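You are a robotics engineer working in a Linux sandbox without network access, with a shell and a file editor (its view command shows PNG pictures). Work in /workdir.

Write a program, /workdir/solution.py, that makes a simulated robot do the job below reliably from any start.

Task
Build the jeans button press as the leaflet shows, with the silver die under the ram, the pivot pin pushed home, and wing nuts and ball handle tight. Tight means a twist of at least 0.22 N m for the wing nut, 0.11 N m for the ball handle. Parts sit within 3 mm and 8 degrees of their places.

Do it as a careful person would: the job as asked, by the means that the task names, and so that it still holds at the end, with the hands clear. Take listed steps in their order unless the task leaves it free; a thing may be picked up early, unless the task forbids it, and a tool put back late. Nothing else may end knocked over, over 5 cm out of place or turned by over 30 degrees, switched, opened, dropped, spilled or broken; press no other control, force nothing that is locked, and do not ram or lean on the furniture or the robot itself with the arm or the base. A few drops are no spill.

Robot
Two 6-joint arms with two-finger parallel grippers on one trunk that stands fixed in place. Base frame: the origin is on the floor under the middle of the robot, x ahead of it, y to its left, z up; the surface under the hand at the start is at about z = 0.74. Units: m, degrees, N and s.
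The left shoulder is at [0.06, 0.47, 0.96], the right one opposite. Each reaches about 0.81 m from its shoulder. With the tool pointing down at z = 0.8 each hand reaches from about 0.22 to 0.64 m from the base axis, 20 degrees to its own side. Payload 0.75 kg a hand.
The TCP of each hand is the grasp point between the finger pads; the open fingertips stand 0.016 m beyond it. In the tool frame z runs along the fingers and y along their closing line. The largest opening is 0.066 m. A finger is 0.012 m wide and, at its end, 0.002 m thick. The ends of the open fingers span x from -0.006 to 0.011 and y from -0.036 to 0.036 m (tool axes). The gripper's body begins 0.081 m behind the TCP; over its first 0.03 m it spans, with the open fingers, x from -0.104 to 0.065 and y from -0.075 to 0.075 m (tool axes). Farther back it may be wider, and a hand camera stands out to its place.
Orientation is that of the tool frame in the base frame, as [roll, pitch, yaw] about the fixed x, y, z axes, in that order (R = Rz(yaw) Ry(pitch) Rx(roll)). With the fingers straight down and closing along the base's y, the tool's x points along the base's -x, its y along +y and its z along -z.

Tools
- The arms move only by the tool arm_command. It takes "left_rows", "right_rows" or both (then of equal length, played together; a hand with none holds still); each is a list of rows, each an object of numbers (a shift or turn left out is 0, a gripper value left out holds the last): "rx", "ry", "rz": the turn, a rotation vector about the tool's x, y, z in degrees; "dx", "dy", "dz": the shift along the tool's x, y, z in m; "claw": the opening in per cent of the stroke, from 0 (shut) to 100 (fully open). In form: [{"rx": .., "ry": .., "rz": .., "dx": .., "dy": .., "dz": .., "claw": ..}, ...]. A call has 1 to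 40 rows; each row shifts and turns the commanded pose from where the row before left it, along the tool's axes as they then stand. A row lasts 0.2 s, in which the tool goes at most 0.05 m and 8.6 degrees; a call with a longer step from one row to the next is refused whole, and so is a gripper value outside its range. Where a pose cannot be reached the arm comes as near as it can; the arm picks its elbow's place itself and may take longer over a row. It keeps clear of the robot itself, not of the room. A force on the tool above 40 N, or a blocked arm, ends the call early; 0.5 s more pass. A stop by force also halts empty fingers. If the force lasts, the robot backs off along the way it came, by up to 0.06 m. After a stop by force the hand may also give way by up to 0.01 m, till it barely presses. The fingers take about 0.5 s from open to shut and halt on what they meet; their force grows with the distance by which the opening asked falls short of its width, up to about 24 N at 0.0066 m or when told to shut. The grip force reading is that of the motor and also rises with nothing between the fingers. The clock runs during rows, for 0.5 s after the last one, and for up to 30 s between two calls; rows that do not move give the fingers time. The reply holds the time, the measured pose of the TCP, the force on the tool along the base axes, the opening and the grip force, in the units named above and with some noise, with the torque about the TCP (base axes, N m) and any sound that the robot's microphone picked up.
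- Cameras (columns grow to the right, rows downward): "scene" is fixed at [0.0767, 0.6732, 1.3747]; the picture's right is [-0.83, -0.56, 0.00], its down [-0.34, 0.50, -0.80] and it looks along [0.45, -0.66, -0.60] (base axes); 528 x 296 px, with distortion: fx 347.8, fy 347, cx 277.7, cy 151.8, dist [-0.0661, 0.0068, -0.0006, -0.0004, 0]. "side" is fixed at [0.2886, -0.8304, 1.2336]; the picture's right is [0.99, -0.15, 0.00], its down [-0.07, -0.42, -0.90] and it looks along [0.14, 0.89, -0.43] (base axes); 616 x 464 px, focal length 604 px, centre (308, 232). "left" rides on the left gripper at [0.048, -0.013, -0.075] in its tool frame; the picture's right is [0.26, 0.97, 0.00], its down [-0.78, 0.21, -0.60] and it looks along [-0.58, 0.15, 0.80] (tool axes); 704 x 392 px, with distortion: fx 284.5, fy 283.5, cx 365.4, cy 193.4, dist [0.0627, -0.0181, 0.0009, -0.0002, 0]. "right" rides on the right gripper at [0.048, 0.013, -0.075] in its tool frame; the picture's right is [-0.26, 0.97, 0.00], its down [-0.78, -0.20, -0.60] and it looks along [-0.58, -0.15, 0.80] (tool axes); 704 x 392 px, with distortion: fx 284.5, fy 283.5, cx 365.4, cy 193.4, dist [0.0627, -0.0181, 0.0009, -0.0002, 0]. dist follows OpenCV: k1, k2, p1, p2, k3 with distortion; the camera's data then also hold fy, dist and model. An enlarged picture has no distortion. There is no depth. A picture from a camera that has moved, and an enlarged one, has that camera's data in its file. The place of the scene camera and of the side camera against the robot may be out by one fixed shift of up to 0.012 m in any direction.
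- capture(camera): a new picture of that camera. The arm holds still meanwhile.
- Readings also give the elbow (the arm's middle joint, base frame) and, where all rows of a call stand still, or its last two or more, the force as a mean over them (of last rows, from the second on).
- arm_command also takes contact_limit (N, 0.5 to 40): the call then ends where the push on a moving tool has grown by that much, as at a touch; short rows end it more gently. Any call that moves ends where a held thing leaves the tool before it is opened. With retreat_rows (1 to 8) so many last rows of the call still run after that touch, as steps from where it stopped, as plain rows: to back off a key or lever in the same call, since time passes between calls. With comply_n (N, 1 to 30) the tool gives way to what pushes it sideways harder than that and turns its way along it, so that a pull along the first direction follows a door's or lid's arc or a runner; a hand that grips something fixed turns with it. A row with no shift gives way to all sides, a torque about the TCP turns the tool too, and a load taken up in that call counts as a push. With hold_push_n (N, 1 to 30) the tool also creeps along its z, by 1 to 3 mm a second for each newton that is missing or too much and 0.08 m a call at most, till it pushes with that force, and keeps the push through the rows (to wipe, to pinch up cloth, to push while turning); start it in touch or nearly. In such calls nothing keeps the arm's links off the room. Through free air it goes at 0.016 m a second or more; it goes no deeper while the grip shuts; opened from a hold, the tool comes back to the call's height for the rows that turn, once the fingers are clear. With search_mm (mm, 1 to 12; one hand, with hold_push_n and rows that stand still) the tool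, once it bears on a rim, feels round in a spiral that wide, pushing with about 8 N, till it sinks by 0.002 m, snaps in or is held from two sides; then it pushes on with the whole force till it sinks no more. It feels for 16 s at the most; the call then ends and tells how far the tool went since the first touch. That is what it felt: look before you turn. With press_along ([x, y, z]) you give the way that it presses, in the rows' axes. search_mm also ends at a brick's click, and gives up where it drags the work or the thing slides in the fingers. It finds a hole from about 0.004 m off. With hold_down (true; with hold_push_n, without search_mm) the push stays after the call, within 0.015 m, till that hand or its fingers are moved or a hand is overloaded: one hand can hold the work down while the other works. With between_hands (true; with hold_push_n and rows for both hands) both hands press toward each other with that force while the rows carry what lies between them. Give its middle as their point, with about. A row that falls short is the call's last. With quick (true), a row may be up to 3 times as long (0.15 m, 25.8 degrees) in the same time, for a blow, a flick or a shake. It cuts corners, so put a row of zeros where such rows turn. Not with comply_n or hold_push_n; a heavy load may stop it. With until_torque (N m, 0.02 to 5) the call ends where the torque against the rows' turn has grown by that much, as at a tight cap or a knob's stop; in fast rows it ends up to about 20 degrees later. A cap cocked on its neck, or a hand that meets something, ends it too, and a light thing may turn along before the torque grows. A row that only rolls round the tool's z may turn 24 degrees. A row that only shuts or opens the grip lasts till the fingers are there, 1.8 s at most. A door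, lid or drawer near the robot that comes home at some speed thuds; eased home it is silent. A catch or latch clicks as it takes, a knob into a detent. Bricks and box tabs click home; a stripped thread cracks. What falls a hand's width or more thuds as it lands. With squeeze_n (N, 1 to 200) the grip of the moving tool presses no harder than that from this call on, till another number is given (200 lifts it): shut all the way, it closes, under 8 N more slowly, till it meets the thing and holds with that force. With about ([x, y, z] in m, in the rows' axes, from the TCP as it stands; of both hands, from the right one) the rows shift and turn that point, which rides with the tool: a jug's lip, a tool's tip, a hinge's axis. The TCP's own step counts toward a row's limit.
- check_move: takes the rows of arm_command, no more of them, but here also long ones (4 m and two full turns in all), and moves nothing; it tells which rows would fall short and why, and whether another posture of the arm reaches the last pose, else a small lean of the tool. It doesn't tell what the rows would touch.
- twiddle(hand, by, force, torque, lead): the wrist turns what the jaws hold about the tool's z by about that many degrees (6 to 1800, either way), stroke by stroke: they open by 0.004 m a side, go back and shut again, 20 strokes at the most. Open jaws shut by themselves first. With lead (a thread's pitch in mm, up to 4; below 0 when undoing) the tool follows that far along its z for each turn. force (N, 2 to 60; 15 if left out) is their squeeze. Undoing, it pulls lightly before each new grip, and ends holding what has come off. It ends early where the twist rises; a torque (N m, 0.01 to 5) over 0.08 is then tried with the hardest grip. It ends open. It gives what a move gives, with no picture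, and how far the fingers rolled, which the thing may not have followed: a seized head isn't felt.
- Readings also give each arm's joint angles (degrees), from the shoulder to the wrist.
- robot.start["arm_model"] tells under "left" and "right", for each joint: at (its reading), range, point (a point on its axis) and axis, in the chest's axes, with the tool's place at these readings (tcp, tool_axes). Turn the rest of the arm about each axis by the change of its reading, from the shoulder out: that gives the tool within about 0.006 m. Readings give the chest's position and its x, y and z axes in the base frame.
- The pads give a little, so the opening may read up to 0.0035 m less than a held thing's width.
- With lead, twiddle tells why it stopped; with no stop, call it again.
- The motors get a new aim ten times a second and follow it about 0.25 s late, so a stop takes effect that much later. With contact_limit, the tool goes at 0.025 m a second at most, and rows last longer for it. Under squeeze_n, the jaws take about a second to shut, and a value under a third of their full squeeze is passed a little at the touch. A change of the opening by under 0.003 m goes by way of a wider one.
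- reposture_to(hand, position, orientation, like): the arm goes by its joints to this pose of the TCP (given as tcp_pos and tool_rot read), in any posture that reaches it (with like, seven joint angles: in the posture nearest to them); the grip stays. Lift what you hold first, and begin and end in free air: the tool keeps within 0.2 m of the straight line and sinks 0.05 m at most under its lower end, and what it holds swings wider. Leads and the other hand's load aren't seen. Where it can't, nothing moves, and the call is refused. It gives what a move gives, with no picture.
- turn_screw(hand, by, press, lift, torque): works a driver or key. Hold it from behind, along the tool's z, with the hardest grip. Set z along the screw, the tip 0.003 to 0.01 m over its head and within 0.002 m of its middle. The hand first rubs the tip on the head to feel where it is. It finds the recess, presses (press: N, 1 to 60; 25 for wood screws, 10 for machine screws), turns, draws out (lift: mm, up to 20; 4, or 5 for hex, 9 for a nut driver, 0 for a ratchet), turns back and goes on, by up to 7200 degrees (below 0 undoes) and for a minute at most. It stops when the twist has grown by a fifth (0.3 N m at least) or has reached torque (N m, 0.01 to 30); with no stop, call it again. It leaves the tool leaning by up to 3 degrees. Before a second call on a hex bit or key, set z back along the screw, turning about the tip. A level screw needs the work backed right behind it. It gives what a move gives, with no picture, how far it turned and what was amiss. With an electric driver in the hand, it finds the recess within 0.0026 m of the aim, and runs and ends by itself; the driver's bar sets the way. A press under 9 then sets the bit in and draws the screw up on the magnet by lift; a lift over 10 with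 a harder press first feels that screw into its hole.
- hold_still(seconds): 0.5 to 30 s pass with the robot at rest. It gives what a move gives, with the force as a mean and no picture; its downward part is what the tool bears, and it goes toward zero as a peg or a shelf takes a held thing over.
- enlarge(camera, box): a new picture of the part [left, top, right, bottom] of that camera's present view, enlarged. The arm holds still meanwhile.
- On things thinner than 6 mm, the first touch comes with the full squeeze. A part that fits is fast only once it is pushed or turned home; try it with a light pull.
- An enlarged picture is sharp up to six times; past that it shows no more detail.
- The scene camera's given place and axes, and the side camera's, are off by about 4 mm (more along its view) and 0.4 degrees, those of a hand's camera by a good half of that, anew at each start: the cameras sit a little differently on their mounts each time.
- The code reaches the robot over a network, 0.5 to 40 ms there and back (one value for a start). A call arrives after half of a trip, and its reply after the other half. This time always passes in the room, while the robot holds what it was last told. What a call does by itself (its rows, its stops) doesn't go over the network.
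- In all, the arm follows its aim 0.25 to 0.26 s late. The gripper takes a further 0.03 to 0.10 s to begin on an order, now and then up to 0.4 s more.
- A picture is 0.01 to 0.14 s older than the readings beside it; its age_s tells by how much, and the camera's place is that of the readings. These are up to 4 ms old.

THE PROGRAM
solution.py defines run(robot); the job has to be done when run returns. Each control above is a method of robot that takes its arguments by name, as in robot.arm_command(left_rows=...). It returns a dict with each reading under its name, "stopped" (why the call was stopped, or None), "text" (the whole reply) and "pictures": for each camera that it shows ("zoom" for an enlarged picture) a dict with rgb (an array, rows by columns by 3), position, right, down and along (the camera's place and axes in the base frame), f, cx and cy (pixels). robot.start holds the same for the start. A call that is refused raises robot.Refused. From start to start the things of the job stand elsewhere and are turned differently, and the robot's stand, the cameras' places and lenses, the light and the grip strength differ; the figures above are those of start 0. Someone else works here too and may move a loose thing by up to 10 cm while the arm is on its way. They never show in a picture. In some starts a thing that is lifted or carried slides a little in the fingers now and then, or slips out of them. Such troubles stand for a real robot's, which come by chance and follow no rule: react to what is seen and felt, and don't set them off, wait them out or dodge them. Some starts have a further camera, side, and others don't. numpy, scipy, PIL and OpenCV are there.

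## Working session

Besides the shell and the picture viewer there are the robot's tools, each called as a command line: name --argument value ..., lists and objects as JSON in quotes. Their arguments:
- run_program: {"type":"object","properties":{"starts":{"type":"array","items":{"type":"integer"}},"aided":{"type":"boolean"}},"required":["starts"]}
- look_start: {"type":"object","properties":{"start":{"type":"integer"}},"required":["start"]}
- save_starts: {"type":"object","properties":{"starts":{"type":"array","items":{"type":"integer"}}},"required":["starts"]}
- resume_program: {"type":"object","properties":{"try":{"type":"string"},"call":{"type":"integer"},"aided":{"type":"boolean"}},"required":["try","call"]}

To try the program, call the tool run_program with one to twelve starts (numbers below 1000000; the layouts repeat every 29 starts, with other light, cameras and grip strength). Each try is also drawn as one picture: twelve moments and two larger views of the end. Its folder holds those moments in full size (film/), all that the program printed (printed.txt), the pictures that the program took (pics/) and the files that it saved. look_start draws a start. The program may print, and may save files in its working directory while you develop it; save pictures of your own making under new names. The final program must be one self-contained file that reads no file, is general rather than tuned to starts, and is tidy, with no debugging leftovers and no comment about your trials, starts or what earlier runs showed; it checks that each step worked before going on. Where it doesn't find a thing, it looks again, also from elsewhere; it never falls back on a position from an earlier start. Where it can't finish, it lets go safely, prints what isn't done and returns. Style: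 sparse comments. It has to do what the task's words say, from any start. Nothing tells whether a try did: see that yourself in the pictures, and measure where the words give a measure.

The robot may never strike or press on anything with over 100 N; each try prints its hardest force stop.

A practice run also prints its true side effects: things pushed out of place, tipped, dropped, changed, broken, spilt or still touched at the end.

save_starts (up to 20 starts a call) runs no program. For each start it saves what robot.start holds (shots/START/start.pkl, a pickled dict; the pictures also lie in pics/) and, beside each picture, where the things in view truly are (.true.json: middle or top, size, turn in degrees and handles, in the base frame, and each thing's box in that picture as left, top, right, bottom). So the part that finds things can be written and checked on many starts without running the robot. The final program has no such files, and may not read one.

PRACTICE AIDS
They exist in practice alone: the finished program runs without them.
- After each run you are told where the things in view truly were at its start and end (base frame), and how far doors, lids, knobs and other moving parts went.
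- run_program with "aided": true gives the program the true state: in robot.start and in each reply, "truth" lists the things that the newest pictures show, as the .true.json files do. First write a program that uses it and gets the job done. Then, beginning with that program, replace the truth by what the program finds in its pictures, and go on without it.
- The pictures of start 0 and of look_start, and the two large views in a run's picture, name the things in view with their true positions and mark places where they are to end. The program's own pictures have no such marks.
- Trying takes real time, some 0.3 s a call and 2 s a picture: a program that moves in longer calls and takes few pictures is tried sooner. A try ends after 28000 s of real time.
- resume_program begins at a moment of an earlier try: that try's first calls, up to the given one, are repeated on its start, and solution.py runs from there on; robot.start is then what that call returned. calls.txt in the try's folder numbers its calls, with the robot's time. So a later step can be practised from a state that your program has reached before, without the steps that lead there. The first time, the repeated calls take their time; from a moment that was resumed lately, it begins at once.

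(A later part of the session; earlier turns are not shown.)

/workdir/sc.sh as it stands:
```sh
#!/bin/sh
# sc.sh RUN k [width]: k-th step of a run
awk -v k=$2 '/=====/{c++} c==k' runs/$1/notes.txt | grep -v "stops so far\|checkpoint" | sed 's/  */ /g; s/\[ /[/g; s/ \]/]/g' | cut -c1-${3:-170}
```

```bash
cd /workdir && ./sc.sh 043_start367 5 190 | sed -n 90,150p | grep -v "watch\|aim base\|fit wing" | head -42; sed -n 141,258p src/scene.py
```

```text
[675] lag -3.66 turns 5.6
[681] stroke 11 near from 16.7 by 183 twist 0.13 width 20.2 miss [-4.2 5.3 -3.6] tilt 31.1
[685] aim [0.1 0.6 0.7] [-0.4 0.2 0.5] 0.701 595 1
[686] lag 18.7 turns 6.01
[691] stroke 12 near from 144 by 85.7 twist 0.13 width 20.9 miss [2.1 -1.3 -4.6] tilt 29.4
[695] aim [1. 1.1 0.9] [-0.9 0.1 0.2] 0.722 482 1
[696] lag -2.71 turns 6.14
[701] stroke 13 near from 15.7 by 184 twist 0.08 width 21.2 miss [0.2 -0.4 -0.3] tilt 28.9
[705] aim [-0. 0.4 0.2] [0. -0. 0.7] 0.688 543 1
[706] lag -9.54 turns 6.55
[710] stroke 14 near from 0 by 230 twist 0.08 width 20.5 miss [-10. 8.7 -4.5] tilt 28.3
[714] aim [-6.7 -2.9 0.6] [0.1 -0. -6.4] 0.26 596 7
[714] SETBACK the press is not where it was 
[717] go right 1 [47.1 26.5 86.6 -15.9 37.6 -108.]
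[720] go right 1 [-14.1 -31.5 120.9 -1.3 92.4 -0.4]
[721] go left 1 [-50.1 31.8 78.5 16.2 40.3 103.5]
[723] go left 1 [-70.3 37.6 67.4 42.2 67.2 -67.5]
[725] base [339.4 -75.3 746.] [-0.6 0.7 -0.] [0.17, 0.14]
[725] base [339.4 -75.3 746.] [-0.6 0.7 -0.] [0.17, 0.14, 0.14, 0.12]
[725] base [339.4 -75.3 746.] [-0.6 0.7 -0.] [0.17, 0.14, 0.14, 0.12, 0.16, 0.14]
[725] base [339.4 -75.3 746.] [-0.6 0.7 -0.] [0.17, 0.14, 0.14, 0.12, 0.16, 0.14, 0.16, 0.14]
[725] base [339.4 -75.3 746.] [-0.6 0.7 -0.] [0.17, 0.14, 0.14, 0.12, 0.16, 0.14, 0.16, 0.14, 0.13, 0.13]
[725] SETBACK the base is not to be seen 
[726] go left 1 [-42.4 32. 77.8 -12.9 40.4 -73.4]
[728] go left 1 [14.3 -31.6 121.7 0.7 91.4 -1.]
[729] go right 1 [37.9 30.1 78.6 12.1 49. -47.8]
[731] go right 1 [-14.1 -31.5 120.9 -1.3 92.4 -0.4]
[732] go left 1 [-22.1 35.5 71. -40.9 64.7 100.3]
[734] base [490.9 -5.9 746.] [-9.1 -5.9 -0.] [0.35, 0.34]
[734] base [490.9 -5.9 746.] [-9.1 -5.9 -0.] [0.35, 0.34, 0.09, 0.08]
[734] base [490.9 -5.9 746.] [-9.1 -5.9 -0.] [0.35, 0.34, 0.09, 0.08, 0.34, 0.34]
[734] base [488.7 -11.2 746.] [-11.3 -11.2 0.] [0.35, 0.34, 0.09, 0.08, 0.34, 0.34, 0.35, 0.35]
[734] base [488.7 -11.2 746.] [-11.3 -11.2 0.] [0.35, 0.34, 0.09, 0.08, 0.34, 0.34, 0.35, 0.35, 0.33, 0.33]
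[734] SETBACK the base is not to be seen 
[735] go left 1 [-42.4 32. 77.8 -12.9 40.4 -73.4]
[737] go left 1 [14.3 -31.6 121.7 0.7 91.4 -1.]
[738] go right 1 [37.9 30.1 78.6 12.1 49. -47.8]
[740] go right 1 [-14.1 -31.5 120.9 -1.3 92.4 -0.4]
[741] go left 1 [-22.1 35.5 71. -40.9 64.7 100.3]
[743] base [489.5 -9.2 746.] [-6.5 -1.2 0.] [0.36, 0.35]
[743] base [489.5 -9.2 746.] [-6.5 -1.2 0.] [0.36, 0.35, 0.1, 0.1]
[743] base [489.5 -9.1 746.] [-6.5 -1.1 0.] [0.36, 0.35, 0.1, 0.1, 0.36, 0.35]
        T = shifted(lying(kind, way, yaw), (*place[:2], self.support(place)))
        if kind in MASS:
            P, centre = apply(T, SHAPES[kind].skin), apply(T, MASS[kind][1])
            P = P[P[:, 2] < P[:, 2].min() + 0.001]
            if np.ptp(self.support(P)) > 0.001:
                A = np.column_stack([np.ones(len(P)), np.cross(P - centre, UP)[:, :2]])
                rise, a, b = linprog([1, 0, 0], -A, P[:, 2] - self.support(P), bounds=[(None, None), (-0.2, 0.2), (-0.2, 0.2)]).x
                T = shifted(turned(T, np.r_[centre[:2], P[:, 2].min()], (a, b, 0)), UP * rise)
        return T


class Space:
    """The free room for one arm, among the given points."""

    def __init__(self, scene, arm, points):
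        self.scene, self.arm, self.points = scene, arm, points
        self.high = points[points[:, 2] > 0.82]
        self.palm = palm(-arm.sign)

    def gap(self, T, opening, held=None):
        local = apply(inv(T), self.points)
        local = local[(np.abs(local - (-0.02, 0, -0.11)) < (0.115, 0.1, 0.155)).all(1)]
        gap = 0.025
        for shape, spare, near in ((fingers(round(opening * 1000)), 0, (local[:, 2] > -0.1) & (np.abs(local[:, 0]) < 0.055)),
                                   (self.palm, 0.005, local[:, 2] < -0.045)):
            gap = min(gap, self.scene.room(apply(T, shape.corners)) - spare)
            if near.any():
                gap = min(gap, shape.gap(local[near]).min() - spare)
        if held is not None:
            gap = min(gap, self.gap_of(held[0], T @ held[1]))
        return gap

    def gap_of(self, shape, T, table=True):
        local = apply(inv(T), self.points)
        local = local[np.abs(local - shape.middle).max(1) < shape.radius + 0.02]
        return min(self.scene.room(apply(T, shape.corners)) if table else 1, shape.gap(local).min() if len(local) else 1)

    def forearm(self, q):
        elbow, wrist = apply(self.arm.stand, self.arm.chain.frames(q)[2][2:4])
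        if not len(self.high):
            return 1.0
        share = np.clip((self.high - elbow) @ (wrist - elbow) / 0.09, 0, 1)
        return np.linalg.norm(self.high - elbow - share[:, None] * (wrist - elbow), axis=1).min() - 0.045

    def route(self, start, goal, opening, held=None, margin=0.018):
        """Joint waypoints that keep clear of everything, or None."""
        arm = self.arm

        def gap(q):
            return min(self.gap(arm.fk(q), opening, held), self.forearm(q))

        ends = [(arm.fk(q), min(gap(q), 0.004) - 0.0015) for q in (start, goal)]

        def free(q):
            T = arm.fk(q)
            need = min([margin] + [least + 7 * margin * np.linalg.norm(T[:3, 3] - E[:3, 3]) for E, least in ends])
            return T[0, 3] > 0.17 and T[1, 3] * arm.sign > -0.36 and gap(q) >= need

        def clear(a, b):
            count = 2 + int(np.abs(b - a) @ (0.7, 0.7, 0.5, 0.25, 0.25, 0.12) / 0.012)
            return all(free(a + (b - a) * k / count) for k in sorted(range(1, count + 1), key=lambda k: -(k & -k)))

        def exits(q):
            T, found = arm.fk(q), []
            ways = [UP, -T[:3, 2]] + [unit(v * (1, 1, 0)) for v in (-T[:3, 2], T[:3, 3] - self.scene.base.centre)]
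            for far, way in [(0, UP)] + list(itertools.product((0.04, 0.09), ways)):
                out = arm.ik(shifted(T, way * far), q)
                if out is None or np.abs(out - q).max() > 0.7 or (far and not clear(q, out)):
                    continue
                path = [out] if far else []
                found.append((far, path))
                for k in range(1, 5):
                    higher = out - np.radians([0, 7, 0, 0, 0, 0])
                    if not clear(out, higher):
                        break
                    out = higher
                    found.append((far + 0.06 * k + 0.01, path + [out]))
            return found

        if clear(start, goal):
            return [goal]
        pairs = sorted(itertools.product(exits(start), exits(goal)), key=lambda p: p[0][0] + p[1][0])
        for (_, out), (_, home) in pairs[:60] + pairs[60::5]:
            if clear((out or [start])[-1], (home or [goal])[-1]):
                return out + home[::-1] + [goal]
        return self.route(start, goal, opening, held, margin / 2) if margin > 0.005 else None

    def carry(self, start, goal, hold, G, toil=0.97):
        """Joint waypoints that bear the frame upright and spare the shoulder, or None."""
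        arm, held = self.arm, ('frame', G)
        A, B = arm.fk(start), arm.fk(goal)
        M = B[:3, :3] @ A[:3, :3].T
        yaw = math.atan2(M[1, 0] - M[0, 1], M[0, 0] + M[1, 1])
        ends = [(T, min(self.gap(T, hold.width, (SHAPES['frame'], G)), 0.004) - 0.002) for T in (A, B)]

        def follow(lift, turn):
            up = np.array([0, 0, -lift * DEG])
            limbs, path = [start[:3], start[:3] + up, goal[:3] + up, goal[:3]], [start]
            for leg in range(3):
                count = 1 + int(max(np.abs(limbs[leg + 1] - limbs[leg]).max() / 0.03, (leg == 1) * abs(turn) / 0.07))
                for share in np.arange(1, count + 1) / count:
                    done = np.clip(leg - 1 + share, 0, 1)
                    R = rot_z(turn * done) @ between(A, pose(rot_z(-yaw)) @ B, done)[:3, :3]
                    q = arm.turned_to(limbs[leg] + (limbs[leg + 1] - limbs[leg]) * share, R, path[-1])
                    if q is None or np.abs(q - path[-1]).max() > 0.35:
                        return None
                    if q[1] < min(start[1] - 0.005, path[-1][1] - 1e-6) and arm.toil(q, held) > toil:
                        return None
                    path.append(q)
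            return path[1:] if np.abs(path[-1] - goal).max() < 0.01 else None

        def free(q, margin):
            T = arm.fk(q)
            need = min([margin] + [least + 12 * margin * np.linalg.norm(T[:3, 3] - E[:3, 3]) for E, least in ends])
            return min(self.gap(T, hold.width, (SHAPES['frame'], G)), self.forearm(q)) >= need

        paths = [follow(lift, turn) for lift in (0, 4, 8, 12, 17, 23) for turn in (yaw, yaw - math.copysign(2 * math.pi, yaw))]
        return next((path for margin in (0.024, 0.012) for path in paths[2:] + paths[:2] if path and all(free(q, margin) for q in path)), None)
```

```bash
cd /workdir && wc -l src/*.py && cat src/find.py
```

```text
   400 src/arm.py
   165 src/cam.py
   101 src/devlog.py
   303 src/find.py
    82 src/fit.py
  1083 src/job.py
   135 src/kin.py
   463 src/plan.py
     5 src/run.py
   258 src/scene.py
   152 src/shapes.py
  3147 total


TINTS = {'frame': 'green', 'lever': 'red'}
HUES = {'ball': 'dark', 'black die': 'black', 'brass die': 'brass', 'pin': 'brass'}
CORES = {'washer': (0, 0, 1), 'wing nut': (0, 0, 5), 'ram': (0, 0, 80), 'pin': (0, 0, 41), 'ball': (0, 0, 21)}
AREA = (0.22, 0.52)


def over(value, low, high):
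    return np.clip((value - low) / (high - low), 0, 1)


def tints(rgb, grey):
    """How surely each pixel has each of the colours that tell things apart."""
    rgb = rgb.astype(np.float32) / grey
    level = rgb.mean(-1)
    r, g, b = np.moveaxis(rgb, -1, 0) / (level + 0.05)
    red = over(r - g, 0.7, 1.0)
    return {'green': over(np.minimum(g - r, 2 * (g - b)), 0.08, 0.2), 'red': red, 'brass': over(g - b, 0.55, 0.8) * (1 - red),
            'orange': over(r - b, 0.3, 0.7) * (1 - red), 'grey': 1 - over(np.abs(r - b), 0.12, 0.25),
            'black': 1 - over(level, 0.4, 0.55), 'dark': 1 - over(level, 0.65, 0.85)}


def chart(view, values, valid):
    """A map of values over a picture, and of where they count, at half its size."""
    return view, values[::2, ::2].copy(), valid[::2, ::2].copy()


def tint_maps(views, tint, darkest=45):
    return [chart(view, blur(tints(view.rgb, view.grey)[tint], 1.5), (view.rgb.max(2) >= darkest) & ~covered(view, view.blockers)) for view in views]


def cells_of(px, values):
    return np.moveaxis(np.clip(np.round(px[..., ::-1] / 2), 0, np.subtract(values.shape[-2:], 1)).astype(int), -1, 0)


def covered(view, things):
    """The pixels behind which these things lie."""
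    mask = np.zeros((view.h, view.w), np.uint8)
    for shape, T, _ in things:
        for solid in shape.solids:
            C = apply(inv(view.T) @ T, solid.corners)
            C = np.vstack([C[:, None] + (C - C[:, None]) * k / 8 for k in range(8)]).reshape(-1, 3) if C[:, 2].min() < 0.01 else C
            px = view.pixels(C[C[:, 2] >= 0.01])
            if len(px) > 2:
                cv2.fillConvexPoly(mask, cv2.convexHull(np.clip(px, -2e4, 2e4).astype(np.int32)), 1)
    return cv2.dilate(mask, np.ones((9, 9), np.uint8)) > 0


def shown(maps, P):
    """The mean of the maps over the views that show these points, and the number of those views."""
    total, seen = np.zeros(P.shape[:-1]), np.zeros(P.shape[:-1])
    for view, values, valid in maps:
        px = view.project(P)
        v, u = cells_of(px, values)
        valid = view.inside(px) & valid[v, u]
        total, seen = total + values[v, u] * valid, seen + valid
    return total / (seen + 0.2), seen


def vote(maps, inner, outer, places, yaws):
    """The place and turn at which the inner points show the maps' colour and the outer points do not."""
    shares = np.array([shown(maps, places[:, None] + np.vstack([inner, outer]) @ rot_z(yaw).T)[0] for yaw in yaws])
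    score = shares[..., :len(inner)].mean(2) - shares[..., len(inner):].mean(2)
    turn, place = np.unravel_index(score.argmax(), score.shape)
    return places[place], yaws[turn], score.max()


def border(x, y, z=0.0):
    """Points round a rectangle with these half sides."""
    return np.array([(x * a, y * b, z) for t in np.linspace(-1, 1, 9) for a, b in ((t, 1), (t, -1), (1, t), (-1, t))])


def spot_base(views):
    """Roughly where the base lies."""
    maps = tint_maps(views, 'orange')
    inner, outer = lattice((0, 0), (0.11, 0.044), 0.022, 0.02), np.vstack([border(0.145, 0.075, 0.01), border(0.17, 0.1)])
    place, yaw, score = vote(maps, inner, outer, lattice((0.48, 0), (0.16, 0.3), 0.02), np.radians(range(-180, 0, 30)))
    if score < 0.1:
        raise Setback('the base is not to be seen')
    inner = np.vstack([inner, border(0.122, 0.052, 0.002), border(0.122, 0.052, 0.02)])
    place, yaw, _ = vote(maps, inner, outer, lattice(place, 0.036, 0.004), yaw + np.radians(range(-15, 16, 3)))
    return pose(rot_z(yaw), place)


def find_base(views):
    fits, rough = [], spot_base(views)
    for x, y in ((0, 0), (0, 12), (0, -12), (14, 0), (-14, 0)):
        for turn in (0, math.pi):
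            T = fit_shape(views, SHAPES['base'], at(rough, x, y, 0, rot_z(turn)), leeway((8, 8, 0.1), (0.02, 0.02, 4)), 0.01)[0]
            fits.append(fit_shape(views, SHAPES['base'], T, leeway((3, 3, 0.1), (0.02, 0.02, 2)), 0.003))
        T, share, _ = max(fits, key=lambda fit: fit[1])
        note('base', T[:3, 3] * 1e3, (T - rough)[:3, 3] * 1e3, [round(f[1], 2) for f in fits])
        if share > 0.6:
            break
    if share < 0.42:
        raise Setback('the base is not to be seen')
    return T


def find_board(views, near):
    """The board, whose middle lies on a grid line one way and between two the other way."""
    places = lattice((np.round(near[:2] / GRID) + (0.5, 0)) * GRID, 0.12, GRID)
    return pose(None, vote(tint_maps(views, 'grey'), border(0.2, 0.33), border(0.22, 0.35, TABLE_Z - BOARD_Z), places, [0])[0])


def find_tinted(scene, views, part):
    """The pose of the frame or the lever, found by its colour, or None."""
    maps = tint_maps(views, TINTS[part.kind])
    cells = scene.lattice(scene.board.T[:2, 3], AREA, 0.006) + UP * 0.008
    cells = cells[shown(maps, cells)[0] > 0.65]
    if len(cells) < 8:
        return None
    maps = [entry for entry in maps if entry[0].inside(entry[0].project(cells), -60).any()]
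    views = [entry[0] for entry in maps]
    fits, blockers = [], [(other.shape, other.T, -0.0002) for other in scene.things(part)]
    for way in RESTS[part.kind]:
        skin = apply(lying(part.kind, way, 0), part.shape.skin)
        inner, outer = skin[::len(skin) // 50], border(*(np.abs(skin[:, :2]).max(0) + 0.012))
        middle, heading, _ = vote(maps, inner, outer, scene.lattice(np.median(cells, 0), 0.06, 0.012), np.radians(range(0, 360, 12)))
        for turn in (0, math.pi):
            place, yaw, _ = vote(maps, inner, outer, scene.lattice(middle, 0.012, 0.003), heading + turn + np.radians(range(-9, 10, 3)))
            T = scene.rest(part.kind, way, yaw, place)
            for shift, reach in ((5, 0.01), (3, 0.005), (1.5, 0.002)):
                T, share, _ = fit_shape(views, part.shape, T, leeway((shift, shift, 0.6 * shift), 0.5 * shift), reach, blockers, 200)
            fits.append((share * shown(maps, apply(T, part.shape.skin[::9]))[0].mean() ** 2, share, T))
        note(part.kind, way, [np.round(f[:2], 2) * 100 for f in fits[-2:]])
        if max(fit[0] for fit in fits) > 0.5 or max(fit[1] for fit in fits) > 0.68:
            break
    _, share, T = max(fits, key=lambda fit: fit[0])
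    return T if share > 0.4 else None


def gradients(rgb):
    """The picture's colour gradient as a tensor, so that its strength across any direction can be read off."""
    img = blur(rgb, 1.0)
    gx, gy = (cv2.Sobel(img, -1, *order, ksize=3) / 8 for order in ((1, 0), (0, 1)))
    return np.dstack([(gx * gx).sum(2), (gx * gy).sum(2), (gy * gy).sum(2)]) / (img.mean(2, keepdims=True) / 120 + 0.15)


def edge_maps(view):
    """For eight directions: how clear an edge runs across that direction at or near each pixel."""
    xx, xy, yy = np.moveaxis(gradients(view.rgb), -1, 0)
    maps = []
    for angle in np.arange(8) * math.pi / 8:
        c, s = math.cos(angle), math.sin(angle)
        across = np.maximum(c * c * xx + 2 * c * s * xy + s * s * yy, 0)
        clear = across / (across + 60 + 8 * np.abs(xx + yy - across))
        maps.append(blur(cv2.dilate(clear, np.ones((4, 4), np.uint8)), 1.5)[::2, ::2])
    return (np.array(maps) * 255).astype(np.uint8)


def coarse_gradients(view):
    """The gradients of a picture without the board's grid lines."""
    return gradients(cv2.morphologyEx(view.rgb, cv2.MORPH_OPEN, np.ones((3, 3), np.uint8)))


def texture(view):
    tensor = coarse_gradients(view)
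    return chart(view, blur(over(np.sqrt(tensor[..., 0] + tensor[..., 2]), 3, 9), 4), ~covered(view, view.blockers))


def clutter(scene, view):
    """How thickly edges of more than one direction lie that belong to nothing known, and where that can be told."""
    tensor = coarse_gradients(view)
    power = tensor[..., 0] + tensor[..., 2] + 1e-6
    flat = [scene.board, scene.base, scene.holders] + [scene.frame] * scene.frame.built
    hidden = covered(view, view.blockers + [(part.shape, part.T, 0) for part in scene.things(*flat)])
    known = hidden.astype(np.uint8)
    for part in flat:
        for u, v in edge_points(view, part.shape, part.T, (), 900)[1].astype(int):
            cv2.circle(known, (u, v), 4, 1, -1)
    weight = over(np.sqrt(power), 4, 11) * (known == 0) / power
    xx, xy, yy = np.moveaxis(blur(tensor * weight[..., None], 9), -1, 0)
    return chart(view, xx + yy - np.hypot(xx - yy, 2 * xy), ~hidden)


def clutter_spots(scene, views, heights):
    """Places at which the views agree that something unknown lies at these heights."""
    maps, spots = [clutter(scene, view) for view in views], []
    cells = scene.lattice(scene.board.T[:2, 3], AREA, 0.004)
    for height in heights:
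        level = shown(maps, cells + UP * height)[0].reshape(len(np.unique(cells[:, 0])), -1).astype(np.float32)
        peaks = np.flatnonzero((level == cv2.dilate(level, np.ones((7, 7), np.uint8))) & (level > 0.02))
        spots += [(cells[k], height) for k in peaks[np.argsort(-level.flat[peaks])][:24]]
    return spots


class Search:
    """Finds small parts in enlarged pictures: their outlines are tried, in each way they can rest, wherever something lies."""

    def __init__(self, scene, views):
        self.scene, self.views = scene, views
        self.edges = functools.lru_cache(None)(edge_maps)
        self.colours = {tint: tint_maps(views, tint, 0) for tint in set(HUES.values())}
        self.colours['texture'] = [texture(view) for view in views]

    def facing(self, point):
        """The views that show this point best."""
        things = [(part.shape, part.T, 0) for part in self.scene.things()]
        clear = [view for view in self.views if view.inside(view.project(point), 6) and not any(
            shape.hides(apply(inv(T), [point]), apply(inv(T), view.T[:3, 3]))[0] for shape, T, _ in view.blockers + things)]
        return sorted(clear, key=lambda view: np.linalg.norm(view.T[:3, 3] - point) + 0.1 * (not view.inside(view.project(point), 35)))[:5]

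    def colour(self, tint, P, views):
        return shown([entry for entry in self.colours[tint] if entry[0] in views], P)[0].mean()

    def suits(self, kind, T, views):
        """Whether the colours there are those of the part."""
        core = apply(T, np.add(CORES.get(kind, (0, 0, 17)), lattice((0, 0), 3, 3, (-3, 3))) / 1000)
        if kind in HUES:
            return self.colour(HUES[kind], core, views) > 0.42
        if self.colour('texture', core, views) < {'spring': 0.2, 'ram': 0}.get(kind, 0.04):
            return False
        return (self.colour('black', core, views) < 0.75 or kind == 'spring') and (self.colour('brass', core, views) < 0.4 or kind == 'washer')

    def sweep(self, kind, way, spot, views):
        """The best match of the outline near the spot, and its pose."""
        shape, best = SHAPES[kind], (0, None)
        span = 0 if max(way) % 180 == 0 and kind != 'wing nut' else math.pi * (1 if max(way) % 180 == 0 or kind == 'spring' else 2)
        start = shifted(lying(kind, way, 0), spot)
        half = np.maximum(np.ptp(apply(start, shape.corners), axis=0)[:2] / 2 + 0.002, 0.012)
        shifts = lattice((0, 0), half, 0.0025, 0)
        for yaw in np.arange(0, span + 1e-6, 0.0042 / half.max()):
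            T, moves, total, count = turned(start, spot, UP * yaw), shifts @ rot_z(yaw).T, 0, 25
            moves[:, 2] = self.scene.support(spot + moves) - spot[2]
            for view in views:
                P, _, normal = edge_points(view, shape, T, (), 50)
                v, u = cells_of(view.project(P + moves[:, None]), self.edges(view))
                sector = np.round(np.arctan2(normal[:, 1], normal[:, 0]) * 8 / math.pi).astype(int) % 8
                total, count = total + self.edges(view)[sector, v, u].sum(1) / 255, count + len(P)
            if total.max() / count > best[0]:
                best = total.max() / count, shifted(T, moves[total.argmax()])
        return best

    def rate(self, kind, T):
        """Fits a part there; returns how much speaks for it, and its pose."""
        shape = SHAPES[kind]
        centre = apply(T, shape.middle)
        views = self.facing(centre + UP * 0.004)
        blockers = [(part.shape, part.T, 0.001 if part.shape.radius < 0.06 else -0.0002) for part in self.scene.things()]
        if not views or any(other.gap(apply(inv(U) @ T, shape.skin)).min() < -0.002 for other, U, _ in blockers):
            return -1, T
        T, share, count = fit_shape(views, shape, T, play(kind, T, 2), 0.003, blockers, 120)
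        score = (share * count / (count + 20) - {'spring': 0.25, 'wing nut': 0.27}.get(kind, 0.3)) * shape.radius ** 0.3 * 3
        letdowns = sum(other == kind and math.dist(place, centre) < 0.01 for other, place in self.scene.letdowns)
        if letdowns:
            score = min(score, 0.155 - 0.005 * letdowns)
        return score if self.suits(kind, T, views) else -1, T

    def matches(self, spot, height, kinds):
        """What may lie at this spot, or stand there with its top at that height."""
        views, near = self.facing(spot + UP * height)[:3], lattice(spot, 0.012, 0.004, spot[2] + height)
        tinted = {tint: self.colour(tint, near, views) > 0.04 for tint in self.colours}
        found = [(*self.sweep(kind, way, spot, views), kind) for kind in kinds for way in RESTS[kind]
                 if views and tinted.get(HUES.get(kind), True) and (height < 0.05 or kind == 'ram' and way[1] != 86)]
        found = sorted((m for m in found if m[0] > 0.25 and self.suits(m[2], m[1], views)), key=lambda m: -m[0])
        stash(spot=(spot, height, 0, [(m[2], m[0]) for m in found]))
        return [(*self.rate(kind, T), kind) for _, T, kind in found[:6]]

    def find(self, parts):
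        """Gives as many of these parts as can be found their poses, the surest first; returns the spots left unexplained."""
        options, tried, spots = [], [], []
        for heights, least in (((0.008,), 0.27), ((0.008, 0.08), 0.22), ((0.008, 0.08), 0.14)):
            kinds = {part.kind for part in parts if part.T is None}
            spots = clutter_spots(self.scene, self.views, heights) if kinds else []
            for spot, height in spots:
                if all(np.linalg.norm(spot + UP * height - other) > 0.006 for other in tried):
                    tried.append(spot + UP * height)
                    options += self.matches(spot, height, kinds)
            while max([0] + [option[0] for option in options]) > least:
                options.sort(key=lambda option: option[0])
                before, T, kind = options.pop()
                part = next((part for part in parts if part.kind == kind and part.T is None), None)
                score, T = self.rate(kind, T) if part else (0, T)
                if score < before - 0.03:
                    options.append((score, T, kind))
                    continue
                centre = apply(T, part.shape.middle)
                rival = max([0] + [value for value, U, other in options if np.linalg.norm(apply(U, SHAPES[other].middle) - centre) < 0.025
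                                   and (other != kind or abs(U[2, 2] - T[2, 2]) > 0.3 and kind != 'spring')])
                part.doubtful = score < max(0.2, rival + 0.05) or len(self.facing(centre + UP * 0.004)) < 2
                part.T = T
                note('found', kind, part.centre * 1e3, round(float(T[2, 2]), 2), score, 'rival', rival, 'DOUBT' * bool(part.doubtful))
        if all(part.T is not None for part in parts):
            return []
        return [spot for spot, _ in clutter_spots(self.scene, self.views, (0.008,))[:4]]


def fit_pin(view, P, blockers):
    """The pose of the pin that sticks in the fork, where it may droop, and the share of its edges found; P is its pose when home."""
    maps, shape = tint_maps([view], 'brass', 0), SHAPES['pin']
    head, beyond = (lattice((0, 0), 0.005, 0.005, heights) for heights in ((0.033, 0.038, 0.043, 0.048), (0.06, 0.064)))
    mouth, poses = apply(P, (0, 0, 0.031)), []
    for short, droop, yaw in itertools.product(range(0, 28, 2), (0, 5, 10), (0, -7, 7)):
        if max(droop, abs(yaw)) <= 2 + short / 2:
            poses.append(turned(at(P, 0, 0, short), mouth, (np.cross(UP, P[:3, 2]) * droop + UP * yaw) * DEG))
    poses.sort(key=lambda T: shown(maps, apply(T, beyond))[0].mean() / 2 - shown(maps, apply(T, head))[0].mean())
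    prior, fits = leeway((1.5, 1.5, 3), (3, 3, 10), P[:3, :3]), []
    for T, spin in itertools.product(poses[:12], range(0, 60, 15)):
        T, share, count = fit_shape([view], shape, T @ pose(rot_z(spin * DEG)), prior, 0.003, blockers, 160, (0, 0, 0.041))
        fits.append((share * count / (count + 10) * over(shown(maps, apply(T, head))[0].mean(), 0.1, 0.4), T))
    return max(fits, key=lambda fit: fit[0])[::-1]
```

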